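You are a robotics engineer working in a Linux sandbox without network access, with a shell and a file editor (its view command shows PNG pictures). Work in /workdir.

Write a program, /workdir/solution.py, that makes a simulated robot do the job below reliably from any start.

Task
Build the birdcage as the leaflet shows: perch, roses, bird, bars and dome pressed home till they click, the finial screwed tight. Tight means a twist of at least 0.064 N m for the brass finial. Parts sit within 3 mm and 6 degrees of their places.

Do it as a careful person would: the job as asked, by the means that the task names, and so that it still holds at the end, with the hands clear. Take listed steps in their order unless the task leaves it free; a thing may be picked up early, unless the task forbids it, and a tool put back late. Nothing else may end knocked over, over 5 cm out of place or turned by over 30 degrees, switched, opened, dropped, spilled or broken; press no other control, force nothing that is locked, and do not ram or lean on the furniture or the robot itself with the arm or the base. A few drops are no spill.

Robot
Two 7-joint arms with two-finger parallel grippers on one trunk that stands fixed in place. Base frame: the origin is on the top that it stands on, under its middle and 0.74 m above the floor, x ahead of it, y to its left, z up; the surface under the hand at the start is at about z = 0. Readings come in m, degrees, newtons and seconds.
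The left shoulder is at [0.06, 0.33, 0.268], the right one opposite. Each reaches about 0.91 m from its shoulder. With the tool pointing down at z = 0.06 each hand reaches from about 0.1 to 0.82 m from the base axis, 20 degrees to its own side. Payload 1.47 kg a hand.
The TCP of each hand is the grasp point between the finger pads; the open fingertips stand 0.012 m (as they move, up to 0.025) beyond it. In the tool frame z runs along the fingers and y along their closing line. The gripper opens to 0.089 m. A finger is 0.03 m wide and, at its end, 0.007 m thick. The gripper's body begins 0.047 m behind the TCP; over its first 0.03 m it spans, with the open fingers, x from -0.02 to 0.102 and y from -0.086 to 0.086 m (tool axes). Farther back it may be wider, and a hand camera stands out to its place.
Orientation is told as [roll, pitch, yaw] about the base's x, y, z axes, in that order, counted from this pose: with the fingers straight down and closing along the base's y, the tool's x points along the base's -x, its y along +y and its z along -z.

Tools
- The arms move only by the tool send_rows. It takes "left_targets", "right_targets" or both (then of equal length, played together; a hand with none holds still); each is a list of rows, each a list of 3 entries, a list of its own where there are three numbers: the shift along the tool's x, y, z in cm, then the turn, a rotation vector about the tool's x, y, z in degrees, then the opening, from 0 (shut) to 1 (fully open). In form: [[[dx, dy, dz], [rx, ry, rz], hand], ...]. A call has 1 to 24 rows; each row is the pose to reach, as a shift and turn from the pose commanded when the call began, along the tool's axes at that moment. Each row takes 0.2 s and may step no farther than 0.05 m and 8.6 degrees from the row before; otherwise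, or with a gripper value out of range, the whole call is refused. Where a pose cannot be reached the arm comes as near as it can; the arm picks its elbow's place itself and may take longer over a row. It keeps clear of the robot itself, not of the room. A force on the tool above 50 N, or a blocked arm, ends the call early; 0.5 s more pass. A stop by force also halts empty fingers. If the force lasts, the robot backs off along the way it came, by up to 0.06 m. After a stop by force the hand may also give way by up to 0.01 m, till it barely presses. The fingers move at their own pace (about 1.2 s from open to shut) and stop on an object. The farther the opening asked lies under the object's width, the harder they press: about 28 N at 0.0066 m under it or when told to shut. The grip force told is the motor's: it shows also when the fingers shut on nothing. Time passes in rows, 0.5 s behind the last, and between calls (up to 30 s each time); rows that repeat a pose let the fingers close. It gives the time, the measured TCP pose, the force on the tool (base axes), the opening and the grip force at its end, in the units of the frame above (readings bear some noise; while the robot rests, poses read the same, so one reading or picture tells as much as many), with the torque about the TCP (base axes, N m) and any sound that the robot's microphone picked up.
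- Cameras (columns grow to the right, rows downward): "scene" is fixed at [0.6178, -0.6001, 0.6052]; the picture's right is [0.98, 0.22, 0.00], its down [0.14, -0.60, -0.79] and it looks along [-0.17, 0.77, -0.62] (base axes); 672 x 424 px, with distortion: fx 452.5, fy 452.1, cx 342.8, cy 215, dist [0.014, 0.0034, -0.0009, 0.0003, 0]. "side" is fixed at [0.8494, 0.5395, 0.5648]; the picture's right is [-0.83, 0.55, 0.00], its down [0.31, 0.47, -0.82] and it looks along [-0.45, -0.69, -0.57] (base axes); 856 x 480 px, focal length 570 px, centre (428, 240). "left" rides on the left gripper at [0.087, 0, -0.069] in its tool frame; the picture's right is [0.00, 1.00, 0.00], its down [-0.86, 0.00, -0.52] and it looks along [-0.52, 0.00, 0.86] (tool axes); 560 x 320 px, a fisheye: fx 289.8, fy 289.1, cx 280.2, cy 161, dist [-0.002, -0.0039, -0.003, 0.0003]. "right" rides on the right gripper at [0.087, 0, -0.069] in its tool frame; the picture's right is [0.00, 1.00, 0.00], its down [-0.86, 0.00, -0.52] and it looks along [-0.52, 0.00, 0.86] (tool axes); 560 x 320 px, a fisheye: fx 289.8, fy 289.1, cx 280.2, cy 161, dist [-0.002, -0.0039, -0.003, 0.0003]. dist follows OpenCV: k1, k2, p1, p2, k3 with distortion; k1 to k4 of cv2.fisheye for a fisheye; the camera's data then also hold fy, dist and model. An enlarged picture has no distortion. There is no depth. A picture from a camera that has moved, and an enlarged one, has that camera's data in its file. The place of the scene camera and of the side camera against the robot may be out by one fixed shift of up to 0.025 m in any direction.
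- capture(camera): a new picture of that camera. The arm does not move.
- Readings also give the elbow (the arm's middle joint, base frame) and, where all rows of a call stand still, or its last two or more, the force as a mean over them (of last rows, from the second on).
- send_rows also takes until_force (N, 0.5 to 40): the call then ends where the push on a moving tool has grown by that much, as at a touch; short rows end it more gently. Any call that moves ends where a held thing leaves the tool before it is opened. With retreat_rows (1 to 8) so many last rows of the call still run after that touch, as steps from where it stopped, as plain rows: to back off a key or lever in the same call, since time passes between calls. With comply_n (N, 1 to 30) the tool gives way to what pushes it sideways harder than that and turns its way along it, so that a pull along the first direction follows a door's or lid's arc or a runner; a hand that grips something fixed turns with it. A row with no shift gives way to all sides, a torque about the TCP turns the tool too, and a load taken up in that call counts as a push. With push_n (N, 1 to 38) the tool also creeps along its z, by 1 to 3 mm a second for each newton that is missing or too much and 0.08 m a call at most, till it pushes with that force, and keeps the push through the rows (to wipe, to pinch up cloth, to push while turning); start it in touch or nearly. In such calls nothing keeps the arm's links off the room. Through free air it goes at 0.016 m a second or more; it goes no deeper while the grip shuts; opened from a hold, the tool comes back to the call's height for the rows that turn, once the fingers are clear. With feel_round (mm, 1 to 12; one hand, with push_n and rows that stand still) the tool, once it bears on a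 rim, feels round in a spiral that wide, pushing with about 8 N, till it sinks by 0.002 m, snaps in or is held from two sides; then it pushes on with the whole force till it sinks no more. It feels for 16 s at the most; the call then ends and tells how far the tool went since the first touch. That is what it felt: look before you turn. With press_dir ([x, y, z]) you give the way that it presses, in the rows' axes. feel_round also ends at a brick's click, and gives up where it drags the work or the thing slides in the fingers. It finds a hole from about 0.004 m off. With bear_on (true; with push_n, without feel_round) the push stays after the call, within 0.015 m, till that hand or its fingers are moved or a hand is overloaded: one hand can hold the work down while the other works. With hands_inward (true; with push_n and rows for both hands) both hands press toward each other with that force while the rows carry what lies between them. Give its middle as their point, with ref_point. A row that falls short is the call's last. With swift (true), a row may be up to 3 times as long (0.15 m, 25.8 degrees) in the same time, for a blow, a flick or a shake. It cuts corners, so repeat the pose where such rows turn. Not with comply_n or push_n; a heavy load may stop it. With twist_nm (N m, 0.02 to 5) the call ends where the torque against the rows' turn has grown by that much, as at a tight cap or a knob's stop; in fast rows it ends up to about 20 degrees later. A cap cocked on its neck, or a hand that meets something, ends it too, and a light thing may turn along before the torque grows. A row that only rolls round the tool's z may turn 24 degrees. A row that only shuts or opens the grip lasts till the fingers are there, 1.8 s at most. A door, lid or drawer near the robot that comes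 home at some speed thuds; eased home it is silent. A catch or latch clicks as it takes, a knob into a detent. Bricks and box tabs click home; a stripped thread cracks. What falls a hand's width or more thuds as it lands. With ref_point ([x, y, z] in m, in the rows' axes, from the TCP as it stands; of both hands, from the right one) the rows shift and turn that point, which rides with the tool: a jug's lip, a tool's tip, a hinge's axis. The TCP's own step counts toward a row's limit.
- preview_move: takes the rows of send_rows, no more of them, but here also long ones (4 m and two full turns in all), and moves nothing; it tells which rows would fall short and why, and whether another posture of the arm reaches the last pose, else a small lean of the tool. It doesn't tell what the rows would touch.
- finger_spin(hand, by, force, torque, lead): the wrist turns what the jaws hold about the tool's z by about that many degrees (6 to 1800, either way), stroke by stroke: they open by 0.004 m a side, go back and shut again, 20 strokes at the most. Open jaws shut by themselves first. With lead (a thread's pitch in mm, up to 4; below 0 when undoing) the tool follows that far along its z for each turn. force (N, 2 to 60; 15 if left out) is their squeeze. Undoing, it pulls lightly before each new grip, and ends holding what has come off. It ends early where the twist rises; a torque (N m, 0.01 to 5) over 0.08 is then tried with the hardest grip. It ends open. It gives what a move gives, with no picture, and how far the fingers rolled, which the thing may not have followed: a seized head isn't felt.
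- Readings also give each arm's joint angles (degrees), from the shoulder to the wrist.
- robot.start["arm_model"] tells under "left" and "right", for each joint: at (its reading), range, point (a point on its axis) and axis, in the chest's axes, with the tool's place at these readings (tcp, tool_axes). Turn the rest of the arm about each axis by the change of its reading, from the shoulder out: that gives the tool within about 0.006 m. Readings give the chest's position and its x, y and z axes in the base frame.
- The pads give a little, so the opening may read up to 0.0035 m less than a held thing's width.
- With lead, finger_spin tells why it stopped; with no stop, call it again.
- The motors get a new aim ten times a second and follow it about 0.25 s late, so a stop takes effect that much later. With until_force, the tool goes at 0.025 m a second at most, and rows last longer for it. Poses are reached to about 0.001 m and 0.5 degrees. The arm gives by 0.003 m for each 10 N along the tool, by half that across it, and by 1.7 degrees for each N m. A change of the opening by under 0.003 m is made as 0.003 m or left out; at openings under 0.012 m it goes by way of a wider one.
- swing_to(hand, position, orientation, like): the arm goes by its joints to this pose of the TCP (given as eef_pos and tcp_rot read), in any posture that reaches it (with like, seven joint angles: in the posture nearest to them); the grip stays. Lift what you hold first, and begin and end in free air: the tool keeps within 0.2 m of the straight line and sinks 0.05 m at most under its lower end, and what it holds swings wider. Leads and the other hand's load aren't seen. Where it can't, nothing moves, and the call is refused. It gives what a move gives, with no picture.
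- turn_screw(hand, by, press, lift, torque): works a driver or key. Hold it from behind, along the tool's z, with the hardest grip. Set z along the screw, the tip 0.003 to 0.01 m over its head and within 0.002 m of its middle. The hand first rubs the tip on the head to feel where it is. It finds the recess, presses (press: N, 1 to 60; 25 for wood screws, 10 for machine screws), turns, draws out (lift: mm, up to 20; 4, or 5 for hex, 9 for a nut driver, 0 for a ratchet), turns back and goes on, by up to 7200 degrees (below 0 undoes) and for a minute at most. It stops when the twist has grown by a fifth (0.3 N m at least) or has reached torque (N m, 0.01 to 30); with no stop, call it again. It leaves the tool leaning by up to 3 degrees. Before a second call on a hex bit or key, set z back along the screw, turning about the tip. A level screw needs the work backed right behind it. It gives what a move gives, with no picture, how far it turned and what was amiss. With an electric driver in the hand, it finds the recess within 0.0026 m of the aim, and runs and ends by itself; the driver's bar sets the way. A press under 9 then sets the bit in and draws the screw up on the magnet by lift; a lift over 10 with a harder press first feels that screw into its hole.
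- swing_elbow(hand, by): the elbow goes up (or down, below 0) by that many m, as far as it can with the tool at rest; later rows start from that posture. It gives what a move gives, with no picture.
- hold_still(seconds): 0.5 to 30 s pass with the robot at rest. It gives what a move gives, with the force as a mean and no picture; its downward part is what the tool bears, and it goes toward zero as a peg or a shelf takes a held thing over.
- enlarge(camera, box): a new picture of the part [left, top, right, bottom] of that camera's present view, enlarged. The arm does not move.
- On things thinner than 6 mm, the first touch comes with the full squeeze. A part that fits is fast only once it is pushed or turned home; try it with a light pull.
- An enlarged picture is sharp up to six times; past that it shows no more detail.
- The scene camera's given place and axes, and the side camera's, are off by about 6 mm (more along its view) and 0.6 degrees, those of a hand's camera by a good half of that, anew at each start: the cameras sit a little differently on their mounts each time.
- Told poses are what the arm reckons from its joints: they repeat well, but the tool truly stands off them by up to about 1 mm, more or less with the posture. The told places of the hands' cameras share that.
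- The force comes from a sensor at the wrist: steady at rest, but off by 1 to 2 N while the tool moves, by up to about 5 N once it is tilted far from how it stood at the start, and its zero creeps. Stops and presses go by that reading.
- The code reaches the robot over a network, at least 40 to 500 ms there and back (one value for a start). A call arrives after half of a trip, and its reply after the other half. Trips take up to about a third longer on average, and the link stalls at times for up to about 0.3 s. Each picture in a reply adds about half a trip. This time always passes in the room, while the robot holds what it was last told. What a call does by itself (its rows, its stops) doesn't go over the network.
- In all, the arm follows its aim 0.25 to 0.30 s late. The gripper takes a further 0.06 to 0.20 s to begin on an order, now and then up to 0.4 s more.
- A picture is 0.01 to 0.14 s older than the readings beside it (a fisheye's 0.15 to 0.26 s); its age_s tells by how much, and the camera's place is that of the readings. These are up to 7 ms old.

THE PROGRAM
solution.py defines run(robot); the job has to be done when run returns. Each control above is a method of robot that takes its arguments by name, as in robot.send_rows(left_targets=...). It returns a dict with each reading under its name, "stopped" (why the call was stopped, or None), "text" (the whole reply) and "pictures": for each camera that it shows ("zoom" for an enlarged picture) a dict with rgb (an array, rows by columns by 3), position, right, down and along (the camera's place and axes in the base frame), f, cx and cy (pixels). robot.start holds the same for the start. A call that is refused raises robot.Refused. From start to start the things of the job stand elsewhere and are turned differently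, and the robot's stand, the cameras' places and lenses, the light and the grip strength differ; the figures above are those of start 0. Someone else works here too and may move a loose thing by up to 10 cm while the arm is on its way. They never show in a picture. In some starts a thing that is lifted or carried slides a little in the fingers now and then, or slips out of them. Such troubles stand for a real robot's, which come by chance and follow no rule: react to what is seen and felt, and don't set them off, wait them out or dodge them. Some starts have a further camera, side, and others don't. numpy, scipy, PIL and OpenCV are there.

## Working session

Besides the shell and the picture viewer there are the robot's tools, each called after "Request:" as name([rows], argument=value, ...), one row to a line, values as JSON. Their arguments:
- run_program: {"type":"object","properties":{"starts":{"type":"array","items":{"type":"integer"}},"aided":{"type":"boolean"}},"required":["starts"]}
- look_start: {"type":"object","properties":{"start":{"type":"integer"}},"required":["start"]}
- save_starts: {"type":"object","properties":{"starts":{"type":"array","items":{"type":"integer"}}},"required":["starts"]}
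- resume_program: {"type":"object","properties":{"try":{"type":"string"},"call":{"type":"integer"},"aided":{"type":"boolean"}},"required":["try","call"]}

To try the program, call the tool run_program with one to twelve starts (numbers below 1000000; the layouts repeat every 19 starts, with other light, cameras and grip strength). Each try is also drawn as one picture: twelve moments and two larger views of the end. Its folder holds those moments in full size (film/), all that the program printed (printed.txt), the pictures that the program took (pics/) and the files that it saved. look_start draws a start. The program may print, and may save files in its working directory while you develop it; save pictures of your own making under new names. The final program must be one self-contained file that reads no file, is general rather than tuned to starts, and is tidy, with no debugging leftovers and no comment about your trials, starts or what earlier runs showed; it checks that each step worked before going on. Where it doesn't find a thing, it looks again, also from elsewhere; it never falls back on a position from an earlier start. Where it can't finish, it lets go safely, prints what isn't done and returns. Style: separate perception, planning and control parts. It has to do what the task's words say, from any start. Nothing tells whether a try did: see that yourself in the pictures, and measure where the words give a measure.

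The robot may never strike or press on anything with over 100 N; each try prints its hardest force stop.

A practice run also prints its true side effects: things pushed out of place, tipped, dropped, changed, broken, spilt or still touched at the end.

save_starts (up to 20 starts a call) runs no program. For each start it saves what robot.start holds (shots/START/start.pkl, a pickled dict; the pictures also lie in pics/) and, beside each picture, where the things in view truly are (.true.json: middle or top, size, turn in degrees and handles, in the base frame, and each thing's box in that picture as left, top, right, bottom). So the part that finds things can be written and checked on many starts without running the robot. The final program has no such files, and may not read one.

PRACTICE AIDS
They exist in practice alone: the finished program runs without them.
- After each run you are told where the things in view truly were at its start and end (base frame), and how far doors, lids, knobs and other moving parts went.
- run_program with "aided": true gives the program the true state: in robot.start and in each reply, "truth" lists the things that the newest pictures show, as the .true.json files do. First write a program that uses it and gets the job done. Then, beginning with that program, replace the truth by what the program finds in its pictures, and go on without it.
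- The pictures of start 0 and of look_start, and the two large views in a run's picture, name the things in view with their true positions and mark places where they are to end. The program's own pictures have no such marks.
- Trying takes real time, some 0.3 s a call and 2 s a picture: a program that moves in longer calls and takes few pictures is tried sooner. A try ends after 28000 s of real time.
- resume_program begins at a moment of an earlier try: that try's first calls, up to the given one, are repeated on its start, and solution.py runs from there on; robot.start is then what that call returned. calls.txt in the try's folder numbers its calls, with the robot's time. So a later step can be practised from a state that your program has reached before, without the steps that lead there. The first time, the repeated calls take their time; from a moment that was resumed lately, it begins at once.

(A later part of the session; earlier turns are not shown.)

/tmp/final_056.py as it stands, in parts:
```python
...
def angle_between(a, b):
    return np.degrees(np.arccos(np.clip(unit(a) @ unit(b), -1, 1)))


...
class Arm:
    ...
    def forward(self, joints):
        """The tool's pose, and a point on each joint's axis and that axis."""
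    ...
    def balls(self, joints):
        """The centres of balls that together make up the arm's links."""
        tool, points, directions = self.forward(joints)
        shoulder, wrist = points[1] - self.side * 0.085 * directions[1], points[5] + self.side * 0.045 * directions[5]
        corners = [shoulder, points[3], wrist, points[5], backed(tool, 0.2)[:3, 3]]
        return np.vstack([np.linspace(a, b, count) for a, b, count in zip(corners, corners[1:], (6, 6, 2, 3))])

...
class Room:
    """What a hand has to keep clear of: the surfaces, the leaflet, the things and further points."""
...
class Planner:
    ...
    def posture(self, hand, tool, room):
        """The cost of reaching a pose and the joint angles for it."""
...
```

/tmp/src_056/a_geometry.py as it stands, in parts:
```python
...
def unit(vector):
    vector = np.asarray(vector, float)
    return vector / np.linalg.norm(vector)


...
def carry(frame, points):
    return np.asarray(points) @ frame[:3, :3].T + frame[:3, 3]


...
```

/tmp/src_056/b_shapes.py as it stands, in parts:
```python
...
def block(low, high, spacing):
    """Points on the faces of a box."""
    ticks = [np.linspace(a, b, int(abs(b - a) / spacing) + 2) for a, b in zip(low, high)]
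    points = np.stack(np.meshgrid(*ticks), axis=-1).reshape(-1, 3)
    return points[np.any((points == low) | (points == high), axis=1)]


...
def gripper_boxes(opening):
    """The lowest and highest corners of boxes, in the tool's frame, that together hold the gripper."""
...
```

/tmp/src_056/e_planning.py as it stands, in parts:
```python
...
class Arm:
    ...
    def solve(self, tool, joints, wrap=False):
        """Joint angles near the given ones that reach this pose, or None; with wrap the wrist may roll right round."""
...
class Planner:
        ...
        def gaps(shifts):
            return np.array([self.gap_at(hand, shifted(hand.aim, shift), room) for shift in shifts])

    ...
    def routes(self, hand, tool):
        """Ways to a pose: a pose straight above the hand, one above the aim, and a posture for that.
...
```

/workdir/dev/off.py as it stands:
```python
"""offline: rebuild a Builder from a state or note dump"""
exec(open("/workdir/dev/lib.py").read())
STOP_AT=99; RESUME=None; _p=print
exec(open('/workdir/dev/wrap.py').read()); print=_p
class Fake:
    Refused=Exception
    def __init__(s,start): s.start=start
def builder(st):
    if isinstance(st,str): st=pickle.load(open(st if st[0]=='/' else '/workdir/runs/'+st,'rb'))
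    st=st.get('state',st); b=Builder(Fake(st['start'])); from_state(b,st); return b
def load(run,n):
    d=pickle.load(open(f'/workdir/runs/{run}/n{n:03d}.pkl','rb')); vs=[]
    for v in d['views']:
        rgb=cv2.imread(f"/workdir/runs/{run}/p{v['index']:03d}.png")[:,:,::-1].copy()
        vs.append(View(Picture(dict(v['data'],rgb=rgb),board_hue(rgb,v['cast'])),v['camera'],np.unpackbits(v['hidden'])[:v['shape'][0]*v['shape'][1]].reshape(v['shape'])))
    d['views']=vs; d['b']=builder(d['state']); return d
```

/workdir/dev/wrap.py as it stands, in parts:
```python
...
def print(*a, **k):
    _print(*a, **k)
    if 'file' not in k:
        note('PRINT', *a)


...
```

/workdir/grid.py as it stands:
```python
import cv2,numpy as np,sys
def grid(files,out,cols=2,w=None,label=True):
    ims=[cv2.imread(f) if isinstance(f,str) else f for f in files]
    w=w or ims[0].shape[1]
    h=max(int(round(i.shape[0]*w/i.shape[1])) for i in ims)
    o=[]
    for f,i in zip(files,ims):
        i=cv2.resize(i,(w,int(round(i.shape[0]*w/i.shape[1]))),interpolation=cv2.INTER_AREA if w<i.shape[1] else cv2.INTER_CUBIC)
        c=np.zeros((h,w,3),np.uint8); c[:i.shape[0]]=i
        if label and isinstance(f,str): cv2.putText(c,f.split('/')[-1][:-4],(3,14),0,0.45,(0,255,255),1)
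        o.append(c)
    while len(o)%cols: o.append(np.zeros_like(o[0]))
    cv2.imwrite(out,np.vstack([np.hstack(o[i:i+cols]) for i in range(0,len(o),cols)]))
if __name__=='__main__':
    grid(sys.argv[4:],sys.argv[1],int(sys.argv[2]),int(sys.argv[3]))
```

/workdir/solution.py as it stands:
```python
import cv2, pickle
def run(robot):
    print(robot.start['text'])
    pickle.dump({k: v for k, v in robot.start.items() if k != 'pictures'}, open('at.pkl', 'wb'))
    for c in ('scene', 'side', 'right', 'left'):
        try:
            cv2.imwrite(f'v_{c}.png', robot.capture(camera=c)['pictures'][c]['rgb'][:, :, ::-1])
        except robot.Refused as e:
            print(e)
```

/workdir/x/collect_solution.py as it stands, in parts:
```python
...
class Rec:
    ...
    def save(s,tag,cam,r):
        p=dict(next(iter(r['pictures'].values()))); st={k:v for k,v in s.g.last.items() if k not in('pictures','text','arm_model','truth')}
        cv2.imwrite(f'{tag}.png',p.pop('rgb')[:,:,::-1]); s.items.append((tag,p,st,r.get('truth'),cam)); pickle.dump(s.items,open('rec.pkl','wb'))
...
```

```bash
cd /workdir && sed -n '1,3p;311,320p;338,348p;411,416p' runs/057_start182/calls.txt | tr '\n' ';'; echo; tail -7 runs/059_start182/calls.txt | tr '\n' ';'
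```

```text
1 2.7 s swing_to;2 4.8 s swing_to;3 6.0 s hold_still;311 544.2 s send_rows;312 545.3 s send_rows;313 546.3 s send_rows;314 548.0 s send_rows;315 553.8 s send_rows;316 555.3 s swing_to;317 556.8 s send_rows;318 561.9 s send_rows;319 562.8 s send_rows;320 563.8 s send_rows;338 596.2 s send_rows;339 597.5 s send_rows;340 599.2 s send_rows;341 600.8 s swing_to;342 605.9 s send_rows;343 606.8 s send_rows;344 607.9 s send_rows;345 609.5 s send_rows;346 611.6 s send_rows;347 613.0 s swing_to;348 614.1 s hold_still;411 718.1 s send_rows;412 719.4 s send_rows;413 721.8 s swing_to;414 724.1 s send_rows;415 726.0 s swing_to;416 727.1 s hold_still;
411 721.2 s send_rows;412 722.3 s send_rows;413 724.7 s swing_to;414 724.8 s capture;415 725.1 s capture;416 725.3 s capture;417 725.5 s capture;
```

Request:
resume_program(try="057_start182", call=341)

```text
start 182: the program ran to its end; ended at 602 s after 4 calls; force stops 0; side effects: bc rose is still touched; picture: runs/060_start182/film.png
truly, at the start (base frame, m): green cage ring middle [0.475, -0.205, 0.024], turned 90.0 degrees; turned perch middle [0.264, -0.098, 0.008], turned -8.0 degrees; china bluebird middle [0.541, 0.19, 0.021], turned 91.0 degrees; mauve paper rose middle [0.553, 0.056, 0.022], turned -163.0 degrees; mauve paper rose middle [0.385, 0.098, 0.022], turned -106.0 degrees; cage bar middle [0.345, -0.125, 0.076], turned 90.0 degrees; cage bar middle [0.345, -0.17, 0.076], turned 90.0 degrees; cage bar middle [0.345, -0.215, 0.076], turned 90.0 degrees; cage bar middle [0.345, -0.26, 0.076], turned 90.0 degrees; cage bar middle [0.345, 0.125, 0.076], turned 90.0 degrees; cage bar middle [0.345, 0.17, 0.076], turned 90.0 degrees; cage bar middle [0.345, 0.215, 0.076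], turned 90.0 degrees; cage bar middle [0.345, 0.26, 0.076], turned 90.0 degrees; wire dome middle [0.46, 0.205, 0.05], turned 90.0 degrees; brass finial middle [0.547, 0.259, 0.025], turned 11.0 degrees; green cage plinth middle [0.38, 0.0, 0.02], turned 90.0 degrees
truly, at the end (base frame, m): green cage ring middle [0.475, -0.205, 0.024], turned 90.0 degrees; turned perch middle [0.38, 0.0, 0.043], turned 56.0 degrees; china bluebird middle [0.541, 0.19, 0.021], turned 91.0 degrees; mauve paper rose middle [0.4, -0.021, 0.03], turned 151.0 degrees; mauve paper rose middle [0.46, 0.089, 0.05], turned 128.0 degrees; cage bar middle [0.345, -0.125, 0.076], turned 90.0 degrees; cage bar middle [0.345, -0.17, 0.076], turned 90.0 degrees; cage bar middle [0.345, -0.215, 0.076], turned 90.0 degrees; cage bar middle [0.345, -0.26, 0.076], turned 90.0 degrees; cage bar middle [0.345, 0.125, 0.076], turned 90.0 degrees; cage bar middle [0.345, 0.17, 0.076], turned 90.0 degrees; cage bar middle [0.345, 0.215, 0.076], turned 90.0 degrees; cage bar middle [0.345, 0.26, 0.076], turned 90.0 degrees; wire dome middle [0.46, 0.205, 0.05], turned 90.0 degrees; brass finial middle [0.547, 0.259, 0.025], turned 11.0 degrees; pink project board middle [0.43, 0.0, 0.014], turned 90.0 degrees
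time_s: 601.1
left_eef_pos: [0.4613, 0.09, 0.0675]
left_tcp_rot: [-0.2, -0.3, 22.4]
left_ft_force: [0.7, 0.8, -0.2]
left_ft_torque: [-0.14, 0.08, -0.01]
left_grip_width: 0.0311
left_gripper_force: 16.0
left_joint angles: [48.4, 14.6, -17.5, 128.8, 7.1, 37.1, -131.8]
left_elbow: [0.1531, 0.2491, 0.5389]
right_eef_pos: [0.4195, -0.4196, 0.3001]
right_tcp_rot: [0.0, 0.2, -119.9]
right_ft_force: [-0.6, 0.3, 0.0]
right_ft_torque: [-0.03, -0.1, -0.01]
right_grip_width: 0.0889
right_gripper_force: 0.0
right_joint angles: [35.3, -29.0, -39.7, 125.4, -18.3, 78.3, -56.9]
right_elbow: [-0.008, -0.4191, 0.5438]
chest position: [0.0, -0.0001, 0.2681]
chest axes: [[1.0, 0.0, 0.0], [0.0, 1.0, 0.0], [0.0, 0.0, 1.0]]
hardest press of base, trunk or arm so far: 43 N
stops so far: 1
```

```bash
cd /workdir && awk '$2>300 && $2<476' runs/057_start182/calls.txt | tr -s ' ' | awk '{printf "%s:%.1f:%s ", $1,$2,substr($4,1,2)}'
```

```text
172:300.1:en 173:303.9:sw 174:305.6:sw 175:306.9:ho 176:307.0:en 177:309.8:sw 178:310.9:se 179:312.0:ho 180:312.3:en 181:314.6:se 182:317.3:se 183:318.4:se 184:319.5:se 185:320.6:se 186:321.6:se 187:322.7:se 188:323.8:se 189:324.9:se 190:325.9:se 191:327.0:se 192:328.1:se 193:329.2:se 194:331.6:se 195:332.7:se 196:334.3:se 197:335.6:se 198:338.3:sw 199:340.5:se 200:342.6:sw 201:343.9:se 202:346.9:se 203:348.0:se 204:349.1:se 205:350.1:se 206:351.8:se 207:363.7:se 208:367.4:sw 209:368.5:se 210:369.6:ho 211:369.8:en 212:371.2:se 213:374.4:sw 214:375.4:se 215:376.6:ho 216:376.7:en 217:387.0:se 218:389.0:sw 219:390.1:ho 220:390.3:en 221:391.6:se 222:394.2:se 223:395.7:se 224:397.0:se 225:398.4:se 226:399.4:se 227:400.5:se 228:401.9:se 229:403.2:se 230:404.6:se 231:407.7:se 232:417.5:se 233:418.8:se 234:423.1:sw 235:424.2:se 236:425.3:ho 237:425.5:en 238:429.0:sw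 239:430.4:se 240:431.6:ho 241:431.7:en 242:438.0:se 243:442.2:sw 244:443.2:se 245:444.4:ho 246:444.5:en 247:445.7:se 248:448.4:se 249:450.1:se 250:451.4:se 251:453.2:se 252:454.3:se 253:456.0:se 254:459.8:se 255:462.1:se 256:465.8:sw 257:468.7:se 258:472.2:sw 259:473.4:ho 260:473.5:ca 261:473.7:en 262:473.9:en 263:475.2:sw 
```

Request:
resume_program(try="057_start182", call=256)

```text
start 182: the program ran to its end; ended at 466 s after 4 calls; force stops 0; side effects: bc rose is still touched; picture: runs/061_start182/film.png
truly, at the start (base frame, m): green cage ring middle [0.475, -0.205, 0.024], turned 90.0 degrees; turned perch middle [0.264, -0.098, 0.008], turned -8.0 degrees; china bluebird middle [0.541, 0.19, 0.021], turned 91.0 degrees; mauve paper rose middle [0.553, 0.056, 0.022], turned -163.0 degrees; mauve paper rose middle [0.385, 0.098, 0.022], turned -106.0 degrees; cage bar middle [0.345, -0.125, 0.076], turned 90.0 degrees; cage bar middle [0.345, -0.17, 0.076], turned 90.0 degrees; cage bar middle [0.345, -0.215, 0.076], turned 90.0 degrees; cage bar middle [0.345, -0.26, 0.076], turned 90.0 degrees; cage bar middle [0.345, 0.125, 0.076], turned 90.0 degrees; cage bar middle [0.345, 0.17, 0.076], turned 90.0 degrees; cage bar middle [0.345, 0.215, 0.076], turned 90.0 degrees; cage bar middle [0.345, 0.26, 0.076], turned 90.0 degrees; wire dome middle [0.46, 0.205, 0.05], turned 90.0 degrees; brass finial middle [0.547, 0.259, 0.025], turned 11.0 degrees; green cage plinth middle [0.38, 0.0, 0.02], turned 90.0 degrees
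truly, at the end (base frame, m): green cage ring middle [0.475, -0.205, 0.024], turned 90.0 degrees; turned perch middle [0.38, 0.0, 0.043], turned 56.0 degrees; china bluebird middle [0.541, 0.19, 0.021], turned 91.0 degrees; mauve paper rose middle [0.4, -0.021, 0.03], turned 151.0 degrees; mauve paper rose middle [0.436, 0.264, 0.298], turned -162.0 degrees; cage bar middle [0.345, -0.125, 0.076], turned 90.0 degrees; cage bar middle [0.345, -0.17, 0.076], turned 90.0 degrees; cage bar middle [0.345, -0.215, 0.076], turned 90.0 degrees; cage bar middle [0.345, -0.26, 0.076], turned 90.0 degrees; cage bar middle [0.345, 0.125, 0.076], turned 90.0 degrees; cage bar middle [0.345, 0.17, 0.076], turned 90.0 degrees; cage bar middle [0.345, 0.215, 0.076], turned 90.0 degrees; cage bar middle [0.345, 0.26, 0.076], turned 90.0 degrees; wire dome middle [0.46, 0.205, 0.05], turned 90.0 degrees; brass finial middle [0.547, 0.259, 0.025], turned 11.0 degrees; green cage plinth middle [0.38, 0.0, 0.02], turned 90.0 degrees
time_s: 464.8
left_eef_pos: [0.4213, 0.2643, 0.3162]
left_tcp_rot: [3.7, 49.8, 179.5]
left_ft_force: [0.1, 0.8, -0.5]
left_ft_torque: [-0.1, -0.04, -0.11]
left_grip_width: 0.0287
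left_gripper_force: 14.4
left_joint angles: [27.2, -58.3, -18.2, 165.6, -46.5, 26.7, 42.0]
left_elbow: [-0.1309, 0.4471, 0.4639]
right_eef_pos: [0.4202, -0.4204, 0.2996]
right_tcp_rot: [0.0, 0.1, -119.9]
right_ft_force: [-0.4, 0.1, -0.2]
right_ft_torque: [0.0, -0.07, -0.01]
right_grip_width: 0.0889
right_gripper_force: 0.0
right_joint angles: [36.0, -29.1, -40.3, 125.2, -18.6, 78.3, -56.8]
right_elbow: [-0.007, -0.4211, 0.5438]
the left upper arm leant on something, up to 44 N
chest position: [0.0, -0.0001, 0.2681]
chest axes: [[1.0, 0.0001, -0.0002], [-0.0001, 1.0, 0.0001], [0.0002, -0.0001, 1.0]]
hardest press of base, trunk or arm so far: 43 N
stops so far: 1
stopped (left hand): the arm was blocked (upper arm on something outside); the commanded pose is now the measured one
```

```bash
cd /workdir && R=runs/061_start182; ls $R; python3 grid.py v/b.png 2 660 $R/v_scene.png $(ls $R/v_side.png 2>/dev/null) $R/v_right.png $R/v_left.png; cat runs/057_start182/pics/*_zoom.json | wc -l; ls runs/057_start182/pics | grep png | sort -n | awk -F_ '$1>215 && $1<310' | tr '\n' ' '
```

```text
at.pkl
calls.txt
film
film.png
pics
printed.txt
solution.py
v_left.png
v_right.png
v_scene.png
v_side.png
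0
244_zoom.png 249_zoom.png 254_zoom.png 272_zoom.png 276_zoom.png 282_zoom.png 298_left.png 299_zoom.png 300_zoom.png 303_left.png 304_zoom.png 305_zoom.png 308_left.png 309_zoom.png 
```

View /workdir/v/b.png

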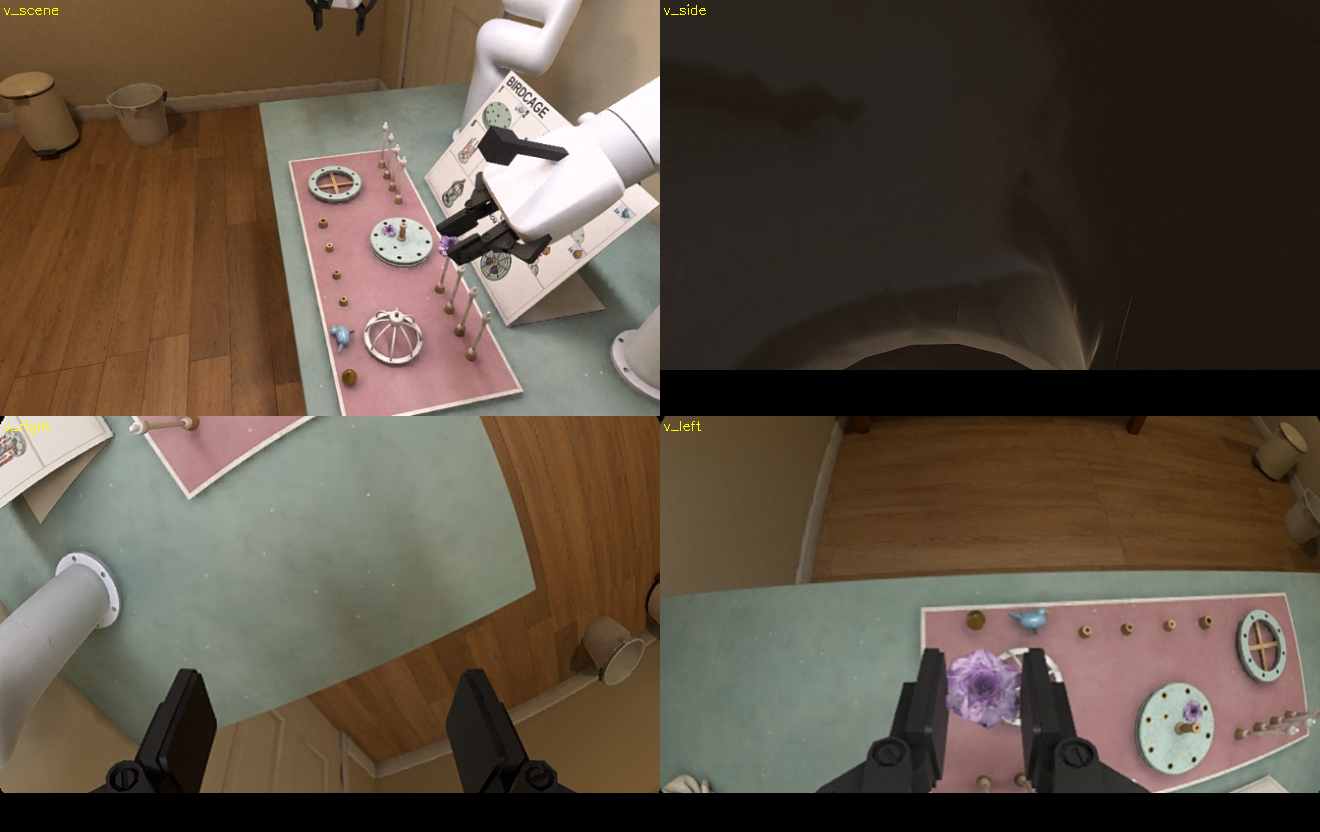

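Request:
resume_program(try="057_start182", call=255)

```text
start 182: the program ran to its end; ended at 463 s after 4 calls; force stops 0; side effects: bc rose is still touched; picture: runs/062_start182/film.png
truly, at the start (base frame, m): green cage ring middle [0.475, -0.205, 0.024], turned 90.0 degrees; turned perch middle [0.264, -0.098, 0.008], turned -8.0 degrees; china bluebird middle [0.541, 0.19, 0.021], turned 91.0 degrees; mauve paper rose middle [0.553, 0.056, 0.022], turned -163.0 degrees; mauve paper rose middle [0.385, 0.098, 0.022], turned -106.0 degrees; cage bar middle [0.345, -0.125, 0.076], turned 90.0 degrees; cage bar middle [0.345, -0.17, 0.076], turned 90.0 degrees; cage bar middle [0.345, -0.215, 0.076], turned 90.0 degrees; cage bar middle [0.345, -0.26, 0.076], turned 90.0 degrees; cage bar middle [0.345, 0.125, 0.076], turned 90.0 degrees; cage bar middle [0.345, 0.17, 0.076], turned 90.0 degrees; cage bar middle [0.345, 0.215, 0.076], turned 90.0 degrees; cage bar middle [0.345, 0.26, 0.076], turned 90.0 degrees; wire dome middle [0.46, 0.205, 0.05], turned 90.0 degrees; brass finial middle [0.547, 0.259, 0.025], turned 11.0 degrees; green cage plinth middle [0.38, 0.0, 0.02], turned 90.0 degrees
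truly, at the end (base frame, m): green cage ring middle [0.475, -0.205, 0.024], turned 90.0 degrees; turned perch middle [0.38, 0.0, 0.043], turned 56.0 degrees; china bluebird middle [0.541, 0.19, 0.021], turned 91.0 degrees; mauve paper rose middle [0.4, -0.021, 0.03], turned 151.0 degrees; mauve paper rose middle [0.387, 0.078, 0.284], turned -81.0 degrees; cage bar middle [0.345, -0.125, 0.076], turned 90.0 degrees; cage bar middle [0.345, -0.17, 0.076], turned 90.0 degrees; cage bar middle [0.345, -0.215, 0.076], turned 90.0 degrees; cage bar middle [0.345, -0.26, 0.076], turned 90.0 degrees; cage bar middle [0.345, 0.125, 0.076], turned 90.0 degrees; cage bar middle [0.345, 0.17, 0.076], turned 90.0 degrees; cage bar middle [0.345, 0.215, 0.076], turned 90.0 degrees; cage bar middle [0.345, 0.26, 0.076], turned 90.0 degrees; wire dome middle [0.46, 0.205, 0.05], turned 90.0 degrees; brass finial middle [0.547, 0.259, 0.025], turned 11.0 degrees; green cage plinth middle [0.38, 0.0, 0.02], turned 90.0 degrees
time_s: 461.9
left_eef_pos: [0.3865, 0.0703, 0.3062]
left_tcp_rot: [-0.1, 30.0, -105.0]
left_ft_force: [0.3, 0.6, -0.6]
left_ft_torque: [-0.03, 0.0, 0.0]
left_grip_width: 0.0287
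left_gripper_force: 14.4
left_joint angles: [58.7, 0.9, -6.4, 104.4, -23.3, 93.7, 129.7]
left_elbow: [0.0951, 0.2841, 0.5599]
right_eef_pos: [0.4201, -0.4205, 0.2996]
right_tcp_rot: [0.0, 0.1, -120.0]
right_ft_force: [-0.4, 0.2, -0.3]
right_ft_torque: [-0.03, -0.07, -0.01]
right_grip_width: 0.0889
right_gripper_force: 0.0
right_joint angles: [36.0, -29.1, -40.3, 125.2, -18.6, 78.3, -56.8]
right_elbow: [-0.007, -0.4211, 0.5438]
left joints allow a turn about the tool's z of: [300.0, -40.0]
chest position: [0.0, -0.0001, 0.2681]
chest axes: [[1.0, 0.0, 0.0], [0.0, 1.0, 0.0], [0.0, 0.0, 1.0]]
```

```bash
cd /workdir && cp /tmp/final_056.py solution.py && cat > dev/t74.py <<'E'
exec(open("/workdir/dev/off.py").read())
a=pickle.load(open('/workdir/runs/062_start182/at.pkl','rb')); z=pickle.load(open('/workdir/runs/061_start182/at.pkl','rb'))
st=pickle.load(open(sorted(glob.glob('/workdir/runs/058_start192/state_*.pkl'))[-1],'rb'))
b=builder(st); h=b.hands[0]; arm=h.arm
print('ranges',np.degrees(arm.low).round(),np.degrees(arm.high).round())
j0=np.radians(a['left_joint angles']); js=np.radians(z['left_joint angles'])
rest=b.plan.rest(h); c,j1=b.plan.posture(h,rest,Room(b.scene))
print('rest',rest[:3,3],np.degrees(j1).round(1))
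p0,p1=arm.forward(j0)[0][:3,3],arm.forward(j1)[0][:3,3]
for s in np.linspace(0,1,9):
    T,P,_=arm.forward(j0+(j1-j0)*s); print(round(s,2),T[:3,3].round(3),'tilt',round(angle_between(T[:3,2],-Z)),'elbow',P[3].round(3),'off line',round(np.linalg.norm(T[:3,3]-(p0+(p1-p0)*s)),3))
T,P,_=arm.forward(js); print('stopped',T[:3,3],P[3],'rearmost ball',arm.balls(js)[:,0].min())
print('share per joint',((js-j0)/(j1-j0)).round(2))
E
python3 dev/t74.py; grep -h "blocked" runs/0[2-5]*/log.txt | cut -c1-150 | sort | uniq -c | sort -rn | head; echo; for f in runs/0[2-5]*/log.txt; do grep -q "blocked" $f && echo $f; done; echo; cat runs/0[345]*/log.txt | grep -c " route "; cat runs/0[345]*/log.txt | grep -c " refused"
```

```text
ranges [-169. -110. -169.    3. -169.  -89. -169.] [169. 112. 169. 175. 169. 172. 169.]
rest [0.42  0.419 0.3  ] [ 36.6 -29.3 -40.5 125.2 -18.9  78.5 -56.2]
0.0 [0.386 0.07  0.306] tilt 30 elbow [0.095 0.285 0.56 ] off line 0.0
0.12 [0.409 0.115 0.314] tilt 27 elbow [0.089 0.305 0.563] off line 0.021
0.25 [0.427 0.161 0.32 ] tilt 24 elbow [0.081 0.325 0.565] off line 0.036
0.38 [0.439 0.208 0.323] tilt 21 elbow [0.071 0.344 0.565] off line 0.045
0.5 [0.445 0.254 0.324] tilt 17 elbow [0.058 0.363 0.564] off line 0.047
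0.62 [0.445 0.3   0.322] tilt 13 elbow [0.044 0.38  0.561] off line 0.044
0.75 [0.441 0.343 0.317] tilt 9 elbow [0.029 0.396 0.557] off line 0.035
0.88 [0.432 0.383 0.31 ] tilt 5 elbow [0.012 0.41  0.551] off line 0.02
1.0 [0.42  0.419 0.3  ] tilt 0 elbow [-0.007  0.422  0.543] off line 0.0
stopped [0.4211 0.2646 0.3159] [-0.1309  0.4466  0.4644] rearmost ball -0.13087793437481476
share per joint [ 1.42  1.96  0.35  2.94 -5.31  4.42  0.47]
      1 1031 2039.2   274 PRINT The left arm was stopped: stopped (left hand): the arm was blocked (upper arm on something outside); the commanded pose is now
      1 1031 2039.2   274     swing_to stopped (left hand): the arm was blocked (upper arm on something outside); the commanded pose is now the measured one [

runs/035_start114/log.txt

16198
168
```

```bash
cd /workdir && grep -n -B14 -A6 "swing_to stopped (left hand): the arm was blocked" runs/035_start114/log.txt | tr -s ' ' | cut -c1-190; cat > dev/t75.py <<'E'
exec(open("/workdir/dev/off.py").read())
import re
st=pickle.load(open(sorted(glob.glob('/workdir/runs/058_start192/state_*.pkl'))[-1],'rb')); b=builder(st); arms={h.name:h.arm for h in b.hands}
rows=[]
for f in sorted(glob.glob('/workdir/runs/0[345]*_start*/log.txt')):
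    run=f.split('/')[3]
    if int(run[:3])<35: continue
    L=open(f,errors='ignore').read().splitlines(); last={}
    T={int(l.split()[0]):(float(l.split()[1]),l.split()[3]) for l in open(f[:-7]+'calls.txt')}
    for i,l in enumerate(L):
        m=re.search(r' route (\w+) \[(.*?)\] \[(.*?)\] \[(.*?)\] \[(.*?)\]',l)
        if not m: continue
        h=m[1]; above,beyond,aim,j=(np.array(m[k].split(),float) for k in (2,3,4,5)); j=np.radians(j)
        ref=i+1<len(L) and L[i+1].endswith('refused')
        if h in last:
            arm=arms[h]; T0=arm.forward(last[h])[0]; T0[:3,3]=above; j0=arm.solve(T0,last[h])
            if j0 is not None:
                P=np.array([arm.forward(j0+(j-j0)*s)[0][:3,3] for s in np.linspace(0,1,11)]); line=np.linspace(P[0],P[-1],11)
                u=unit(P[-1]-P[0]+1e-9); d=P-P[0]; al=np.clip(d@u,0,np.linalg.norm(P[-1]-P[0]))
                rows.append((run,int(l.split()[0]),h,ref,np.linalg.norm(d-np.outer(al,u),axis=1).max(),min(P[0,2],P[-1,2])-P[:,2].min(),np.degrees(j0),np.degrees(j),above,beyond))
        if not ref: last[h]=j
pickle.dump(rows,open('/tmp/routes.pkl','wb'))
R=[r for r in rows if r[3]]; A=[r for r in rows if not r[3]]
print(len(R),len(A))
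for name,S in (('refused',R),('taken',A)):
    print(name,'off line',np.percentile([r[4] for r in S],[5,50,95,99,100]).round(3),'sink',np.percentile([r[5] for r in S],[5,50,95,99,100]).round(3),'roll',np.percentile([abs(r[7][6]-r[6][6]) for r in S],[5,50,95,99,100]).round())
seen=set()
for r in R:
    k=(r[0],r[1]//20)
    if k in seen: continue
    seen.add(k)
    if len(seen)<32: print(r[0],r[1],r[2][0],round(r[4],2),round(r[5],3),r[6].round().astype(int),r[7].round().astype(int),r[8].round(2),r[9].round(2))
E
python3 dev/t75.py
```

```text
728-1010 1991.6 266 press [ 0.2 0.5 13.8] [ 0.1 0.1 -1.8 -0.07 0.07 -0.2 ]
729-1011 1993.0 266 send_rows None ['heard: snap'] 
730-1011 1993.0 266 press [ 0.6 -0.7 13.5] [-0.6 0.1 -3.1 -0.07 0.07 -0.2 ]
731-1012 1994.9 266 pressed True [-0.001 0.1054 0.3716]
732-1014 1998.3 266 step 11
733-1015 2003.5 269 route left [ 0.3981 -0.0476 0.185 ] [0.5605 0.1575 0.1317] [0.5605 0.1575 0.1317] [ 44. 19. -28. 111. 11. 52. -49.]
734-1018 2008.9 269 inspect bar True 0.6233 [0.5611 0.1584 0.0142] [ 0.7876 0.614 -0.0513] [070]
735-1018 2008.9 271 pick left 49 False [0.5804 0.1641 0.0378] [ 0.2748 0.5137 -0.8128] 0.018
736-1019 2013.7 271 route left [0.5605 0.1575 0.1317] [0.568 0.141 0.0744] [0.568 0.141 0.0744] [ 54. 31. -24. 110. -32. 49. -93.]
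737-1022 2017.3 271 inspect bar True 0.6233 [0.561 0.1586 0.0146] [ 0.7922 0.609 -0.0394] [071]
738-1026 2026.0 272 grasp 0 0.006 26.6 [0.2 0.1 0.5]
739-1028 2033.2 274 route left [0.638 0.2329 0.0564] [ 0.46 -0.0481 0.269 ] [ 0.46 -0.0481 0.224 ] [ 63. 1. -36. 127. 82. 53. 62.]
740-1029 2033.2 274 refused swing_to was refused: it found no way there; nothing moved
741-1029 2033.2 274 route left [0.638 0.2329 0.1014] [ 0.46 -0.0481 0.224 ] [ 0.46 -0.0481 0.224 ] [ 63. 7. -37. 128. 88. 55. 55.]
742:1031 2039.2 274 swing_to stopped (left hand): the arm was blocked (upper arm on something outside); the commanded pose is now the measured one [] 
743-1031 2039.2 274 PRINT The left arm was stopped: stopped (left hand): the arm was blocked (upper arm on something outside); the commanded pose is now the measured one.
744-1031 2039.2 274 step 11
745-1032 2040.8 275 PRINT The left hand has no way to its aim.
746-1032 2040.8 275 step 11
747-1032 2040.8 275 PRINT The left hand has no way to its aim.
748-1032 2040.8 275 PRINT The left hand has no way to its aim.
0 10331Traceback (most recent call last):
  File "/workdir/dev/t75.py", line 26, in <module>
    print(name,'off line',np.percentile([r[4] for r in S],[5,50,95,99,100]).round(3),'sink',np.percentile([r[5] for r in S],[5,50,95,99,100]).round(3),'roll',np.percentile([abs(r[7][6]-r[6][6]) for r in S],[5,50,95,99,100]).round())
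                          ~~~~~~~~~~~~~^^^^^^^^^^^^^^^^^^^^^^^^^^^^^^^^^^^^
    return _quantile_unchecked(
        a, q, axis, out, overwrite_input, method, keepdims, weights)
    return _ureduce(a,
                    func=_quantile_ureduce_func,
    ...<5 lines>...
                    overwrite_input=overwrite_input,
                    method=method)
    r = func(a, **kwargs)
    result = _quantile(arr,
                       quantiles=q,
    ...<2 lines>...
                       out=out,
                       weights=wgt)
    slices_having_nans = np.isnan(arr[-1, ...])
                                  ~~~^^^^^^^^^
IndexError: index -1 is out of bounds for axis 0 with size 0
```

```bash
cd /workdir && sed -i "s/L\[i+1\].endswith('refused')/' refused' in L[i+1]/" dev/t75.py && python3 dev/t75.py; cat runs/0[2345]*/log.txt | grep -o " refused.*" | cut -c1-120 | sed 's/[0-9.]\+/N/g' | sort | uniq -c
```

```text
91 10241
refused off line [0.013 0.04  0.154 0.189 0.193] sink [0.    0.    0.027 0.04  0.051] roll [ 16. 158. 244. 251. 262.]
taken off line [0.    0.009 0.064 0.077 0.233] sink [0.    0.    0.    0.001 0.06 ] roll [  1.  94. 190. 269. 303.]
035_start114 303 l 0.06 0.016 [ 40  16 -31 136 103  92   7] [  53   20  -14  117   44   35 -134] [0.46 0.02 0.22] [ 0.47 -0.07  0.12]
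035_start114 436 l 0.03 0.0 [ 58  20  -9 123 -60  42 105] [  55   14  -19  119   -4   62 -137] [0.48 0.01 0.09] [0.43 0.09 0.11]
035_start114 441 l 0.02 0.0 [ 58  14  -8 123 -56  46  99] [  55   14  -19  119   -4   62 -137] [0.48 0.01 0.13] [0.43 0.09 0.11]
035_start114 1028 l 0.05 0.0 [  43   37  -27  106  -32   40 -103] [ 63   1 -36 127  82  53  62] [0.64 0.23 0.06] [ 0.46 -0.05  0.27]
035_start115 427 l 0.03 0.0 [ 43  13 -23 135 -65  38 106] [  41   23  -31  118    6   57 -139] [0.53 0.26 0.09] [0.5  0.26 0.07]
035_start116 326 r 0.05 0.001 [ 41   7 -32 135 100  87  24] [  53   20  -14  117   44   35 -134] [ 0.46 -0.02  0.28] [0.47 0.07 0.12]
035_start119 1183 l 0.03 0.0 [ 33 -24 -33 164 -34  43 -68] [ 67  -6 -48 132  78  59  58] [0.33 0.34 0.08] [0.46 0.02 0.28]
035_start119 1234 l 0.04 0.0 [ 50  -1 -25 142 -10  47 -48] [ 62 -14 -40 126  68  58  74] [0.4  0.2  0.09] [0.46 0.01 0.37]
035_start125 357 l 0.03 0.011 [ 50   5   0 137 -59  48 122] [  54   15  -16  115   38   40 -128] [0.43 0.07 0.12] [ 0.47 -0.07  0.16]
035_start131 256 l 0.03 0.0 [ 16  -6  -4 150 -87  22 113] [  49   14  -22  114   38   48 -137] [0.49 0.26 0.12] [0.52 0.01 0.18]
036_start134 279 l 0.01 0.0 [ 46  21 -29 123 -33  43  70] [  41   23  -31  118    6   57 -138] [0.55 0.26 0.08] [0.5  0.26 0.07]
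036_start136 367 r 0.07 0.018 [ 39  18 -31 135 103  93   5] [  53   20  -14  117   44   35 -134] [ 0.46 -0.02  0.21] [0.47 0.07 0.12]
036_start136 380 r 0.03 0.0 [ 45  -8 -33 131  93  77  29] [  55   11  -18  113   33   45 -123] [ 0.46 -0.02  0.39] [0.47 0.07 0.21]
036_start138 836 l 0.03 0.0 [ 33 -24 -33 165 -34  43 -69] [ 67  -6 -49 132  78  59  58] [0.33 0.34 0.08] [0.46 0.02 0.28]
036_start138 840 l 0.04 0.0 [ 37 -44 -23 145 -25  82 -73] [ 56 -16 -34 110  59  65  93] [0.33 0.34 0.26] [0.46 0.02 0.51]
042_start147 277 l 0.12 0.0 [ 104  -24 -116  139   39   30 -113] [  49   11  -23  111   34   53 -133] [0.51 0.32 0.08] [0.52 0.01 0.22]
042_start153 274 l 0.04 0.0 [ 41  11 -21 137 -68  38 109] [  42   15  -32  119    2   62 -135] [0.52 0.26 0.09] [0.49 0.26 0.11]
042_start155 286 l 0.09 0.0 [ 29   8 -42 152 -67 -20  62] [ 44 -11 -32 130  92  76  50] [0.49 0.29 0.09] [0.46 0.03 0.42]
042_start155 300 l 0.11 0.0 [ 29   8 -42 152 -67 -20  62] [ 37 -29 -41 125 -19  79 -56] [0.49 0.29 0.09] [0.42 0.42 0.3 ]
042_start155 357 r 0.05 0.001 [ 45   7 -37 135  99  88  32] [  53   20  -14  117   44   35 -134] [ 0.46 -0.02  0.28] [0.47 0.07 0.12]
042_start155 360 r 0.02 0.0 [ 51 -16 -34 122  87  71  63] [  55    7  -19  104   26   57 -115] [ 0.46 -0.02  0.51] [0.47 0.07 0.3 ]
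050_start157 828 l 0.03 0.0 [ 33 -24 -33 165 -34  43 -68] [ 67  -6 -49 132  78  59  58] [0.33 0.34 0.08] [0.46 0.02 0.28]
050_start159 253 r 0.19 0.0 [ 105  -47 -129  103   -2   69 -119] [  52   -1  -30  131   33   45 -141] [ 0.51 -0.48  0.07] [ 0.47 -0.09  0.18]
050_start163 301 l 0.04 0.0 [ 41   6 -32 136  99  85  21] [  53   20  -14  117   44   35 -134] [0.46 0.02 0.28] [ 0.47 -0.07  0.12]
050_start164 299 l 0.04 0.014 [ 50  24 -28 112 -29  66 125] [  49   14  -22  114   38   48 -137] [0.53 0.25 0.12] [0.52 0.01 0.18]
    175  refused swing_to was refused: it found no way there; nothing moved
```

```bash
cd /workdir && cat > dev/t76.py <<'E'
exec(open("/workdir/dev/off.py").read())
st=pickle.load(open(sorted(glob.glob('/workdir/runs/058_start192/state_*.pkl'))[-1],'rb')); b=builder(st); arms={h.name:h.arm for h in b.hands}
rows=pickle.load(open('/tmp/routes.pkl','rb'))
arm=arms['left']
T,P,D=arm.forward(np.radians([50,0,-25,100,0,75,0])); print(P.round(3)); print(D.round(2)); print(T.round(3))
G=np.vstack([block(l,h,0.02) for l,h in gripper_boxes(0.03)[-2:]])
def gap(arm,j):
    T,P,D=arm.forward(j); a,c=P[3],P[5]; g=carry(T,G); u=D[4]; d=g-c
    return np.linalg.norm(d-np.outer(np.clip(d@unit(a-c),0,0.4),unit(a-c)),axis=1).min()
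out=[]
for i,r in enumerate(rows):
    if not r[3] and i%3: continue
    j0,j1=np.radians(r[6]),np.radians(r[7]); g=[gap(arms[r[2]],j0+(j1-j0)*s) for s in np.linspace(0,1,21)]
    k=int(np.argmin(g)); out.append((r[3],min(g),g[0],g[-1],*np.degrees(j0+(j1-j0)*k/20)[3:],i))
out=np.array(out); np.save('/tmp/gaps.npy',out)
for f in (1,0):
    print('refused' if f else 'taken',np.percentile(out[out[:,0]==f,1],[0,0.2,1,2,5,10,50,90,100]).round(3))
print('end gaps taken',np.percentile(out[out[:,0]==0,3],[0,0.2,1,2,5,10,50]).round(3))
R=out[out[:,0]==1]; print(np.unique(R[:,1:8].round(3),axis=0)[::4])
E
python3 dev/t76.py
```

```text
[[0.06  0.33  0.268]
 [0.06  0.33  0.268]
 [0.06  0.33  0.561]
 [0.108 0.308 0.561]
 [0.426 0.16  0.578]
 [0.426 0.16  0.578]
 [0.502 0.124 0.488]]
[[ 0.    0.   -1.  ]
 [ 0.77  0.64  0.  ]
 [ 0.   -0.   -1.  ]
 [ 0.42  0.91  0.  ]
 [-0.89  0.42  0.17]
 [ 0.42  0.91  0.  ]
 [-0.08  0.04  1.  ]]
[[ 0.903 -0.423  0.079  0.514]
 [-0.421 -0.906 -0.037  0.118]
 [ 0.087 -0.    -0.996  0.339]
 [ 0.     0.     0.     1.   ]]
refused [0.121 0.121 0.122 0.122 0.122 0.122 0.126 0.143 0.143]
taken [0.113 0.118 0.118 0.118 0.119 0.121 0.131 0.143 0.158]
end gaps taken [0.113 0.118 0.118 0.119 0.121 0.123 0.14 ]
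[[   0.121    0.127    0.121  131.      33.      45.    -141.   ]
 [   0.122    0.13     0.122  118.       6.      57.    -139.   ]
 [   0.122    0.132    0.122  119.      -4.      62.    -137.   ]
 [   0.122    0.134    0.122  121.      -2.      55.    -137.   ]
 [   0.123    0.13     0.123  113.       0.      70.    -136.   ]
 [   0.123    0.132    0.123  113.       0.      70.    -136.   ]
 [   0.123    0.153    0.123  117.      44.      35.    -134.   ]
 [   0.123    0.158    0.123  117.      44.      35.    -134.   ]
 [   0.125    0.157    0.125  115.      38.      40.    -128.   ]
 [   0.126    0.126    0.147  136.119 -127.818  -18.127  124.741]
 [   0.126    0.153    0.126  113.      33.      45.    -123.   ]
 [   0.127    0.143    0.127  109.      29.      51.    -119.   ]
 [   0.127    0.158    0.127  109.      29.      51.    -119.   ]
 [   0.128    0.148    0.128  104.      26.      57.    -115.   ]
 [   0.129    0.145    0.129   98.      25.      63.    -112.   ]
 [   0.129    0.15     0.129   98.      25.      63.    -112.   ]
 [   0.131    0.131    0.143  106.067  -32.027   40.005 -102.537]
 [   0.136    0.14     0.136  117.      61.      62.      87.   ]
 [   0.141    0.141    0.145  164.57   -33.707   43.278  -68.185]
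 [   0.143    0.143    0.144  151.922  -67.357  -19.942   61.838]]
```

```bash
cd /workdir && cat > dev/t77.py <<'E'
exec(open("/workdir/dev/off.py").read())
import re
st=pickle.load(open(sorted(glob.glob('/workdir/runs/058_start192/state_*.pkl'))[-1],'rb')); b=builder(st); arms={h.name:h.arm for h in b.hands}
rows=[]
for f in sorted(glob.glob('/workdir/runs/0[345]*_start*/log.txt')):
    run=f.split('/')[3]
    if int(run[:3]) not in (35,36,42,50): continue
    L=open(f,errors='ignore').read().splitlines(); last={}; holder=None; picker=None
    C=[(float(l.split()[1]),l.split()[3]) for l in open(f[:-7]+'calls.txt')]; ends=np.array([c[0] for c in C])
    lastroute=None
    for i,l in enumerate(L):
        w=l.split()
        if len(w)>3 and w[3]=='grasp': holder=lastroute
        if len(w)>3 and (w[3] in('pressed','inspect','survey') or 'slipped' in l or 'did not close' in l): holder=None
        m=re.search(r' route (\w+) \[(.*?)\] \[(.*?)\] \[(.*?)\] \[(.*?)\]',l)
        if not m: continue
        h=lastroute=m[1]; above,beyond,aim,j=(np.array(m[k].split(),float) for k in (2,3,4,5)); j=np.radians(j)
        ref=i+1<len(L) and ' refused' in L[i+1]
        if h in last:
            arm=arms[h]; T0=arm.forward(last[h])[0]; T0[:3,3]=above; j0=arm.solve(T0,last[h])
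            if j0 is not None:
                g=np.array([arm.forward(j0+(j-j0)*s)[0][2,:3] for s in np.linspace(0,1,21)])
                a0=np.array([angle_between(x,g[0]) for x in g]); a1=np.array([angle_between(x,g[-1]) for x in g])
                arc=np.array([unit(g[0]*(1-s)+g[-1]*s) for s in np.linspace(0,1,21)])
                off=np.degrees(np.arccos(np.clip((g@arc.T).max(1),-1,1))).max()
                k=int(np.searchsorted(ends,float(w[1])+0.05)); k=next((q for q in range(k,min(k+3,len(C))) if C[q][1]=='swing_to'),None)
                dur=ends[k]-ends[k-1] if k and not ref else np.nan
                clean=bool(k) and ends[k-1]>float(w[1])+0.05
                rows.append(dict(run=run,call=int(w[0]),h=h,ref=ref,load=holder==h,total=a0[-1],from0=a0.max(),ends=np.minimum(a0,a1).max(),off=off,dur=dur,clean=clean,dj=np.degrees(np.abs(j-j0)),j0=np.degrees(j0),j1=np.degrees(j),above=above,beyond=beyond))
        if not ref: last[h]=j
pickle.dump(rows,open('/tmp/routes2.pkl','wb'))
q=[0,5,25,50,75,95,99,100]
for name,S in (('refused',[r for r in rows if r['ref']]),('taken, load',[r for r in rows if not r['ref'] and r['load']]),('taken, empty',[r for r in rows if not r['ref'] and not r['load']])):
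    print(name,len(S),'with load',sum(r['load'] for r in S))
    print('   off the arc',np.percentile([r['off'] for r in S],q).round()); print('   beyond end ',np.percentile([r['from0']-r['total'] for r in S],q).round()); print('   from start ',np.percentile([r['from0'] for r in S],q).round())
E
python3 dev/t77.py
```

```text
refused 91 with load 91
   off the arc [ 6. 10. 33. 47. 68. 76. 77. 78.]
   beyond end  [ 0.  0.  5. 10. 17. 22. 23. 23.]
   from start  [ 32.  40.  58. 118. 121. 125. 126. 126.]
taken, load 4376 with load 4376
   off the arc [ 0.  0.  0.  8.  8. 18. 36. 50.]
   beyond end  [ 0.  0.  0.  0.  0.  1.  5. 23.]
   from start  [  0.   0.   1.  25.  38.  50.  71. 122.]
taken, empty 5431 with load 0
   off the arc [ 0.  0.  0.  2. 19. 21. 29. 41.]
   beyond end  [ 0.  0.  0.  0.  1.  5.  7. 11.]
   from start  [ 0.  0.  1.  3. 33. 42. 53. 91.]
```

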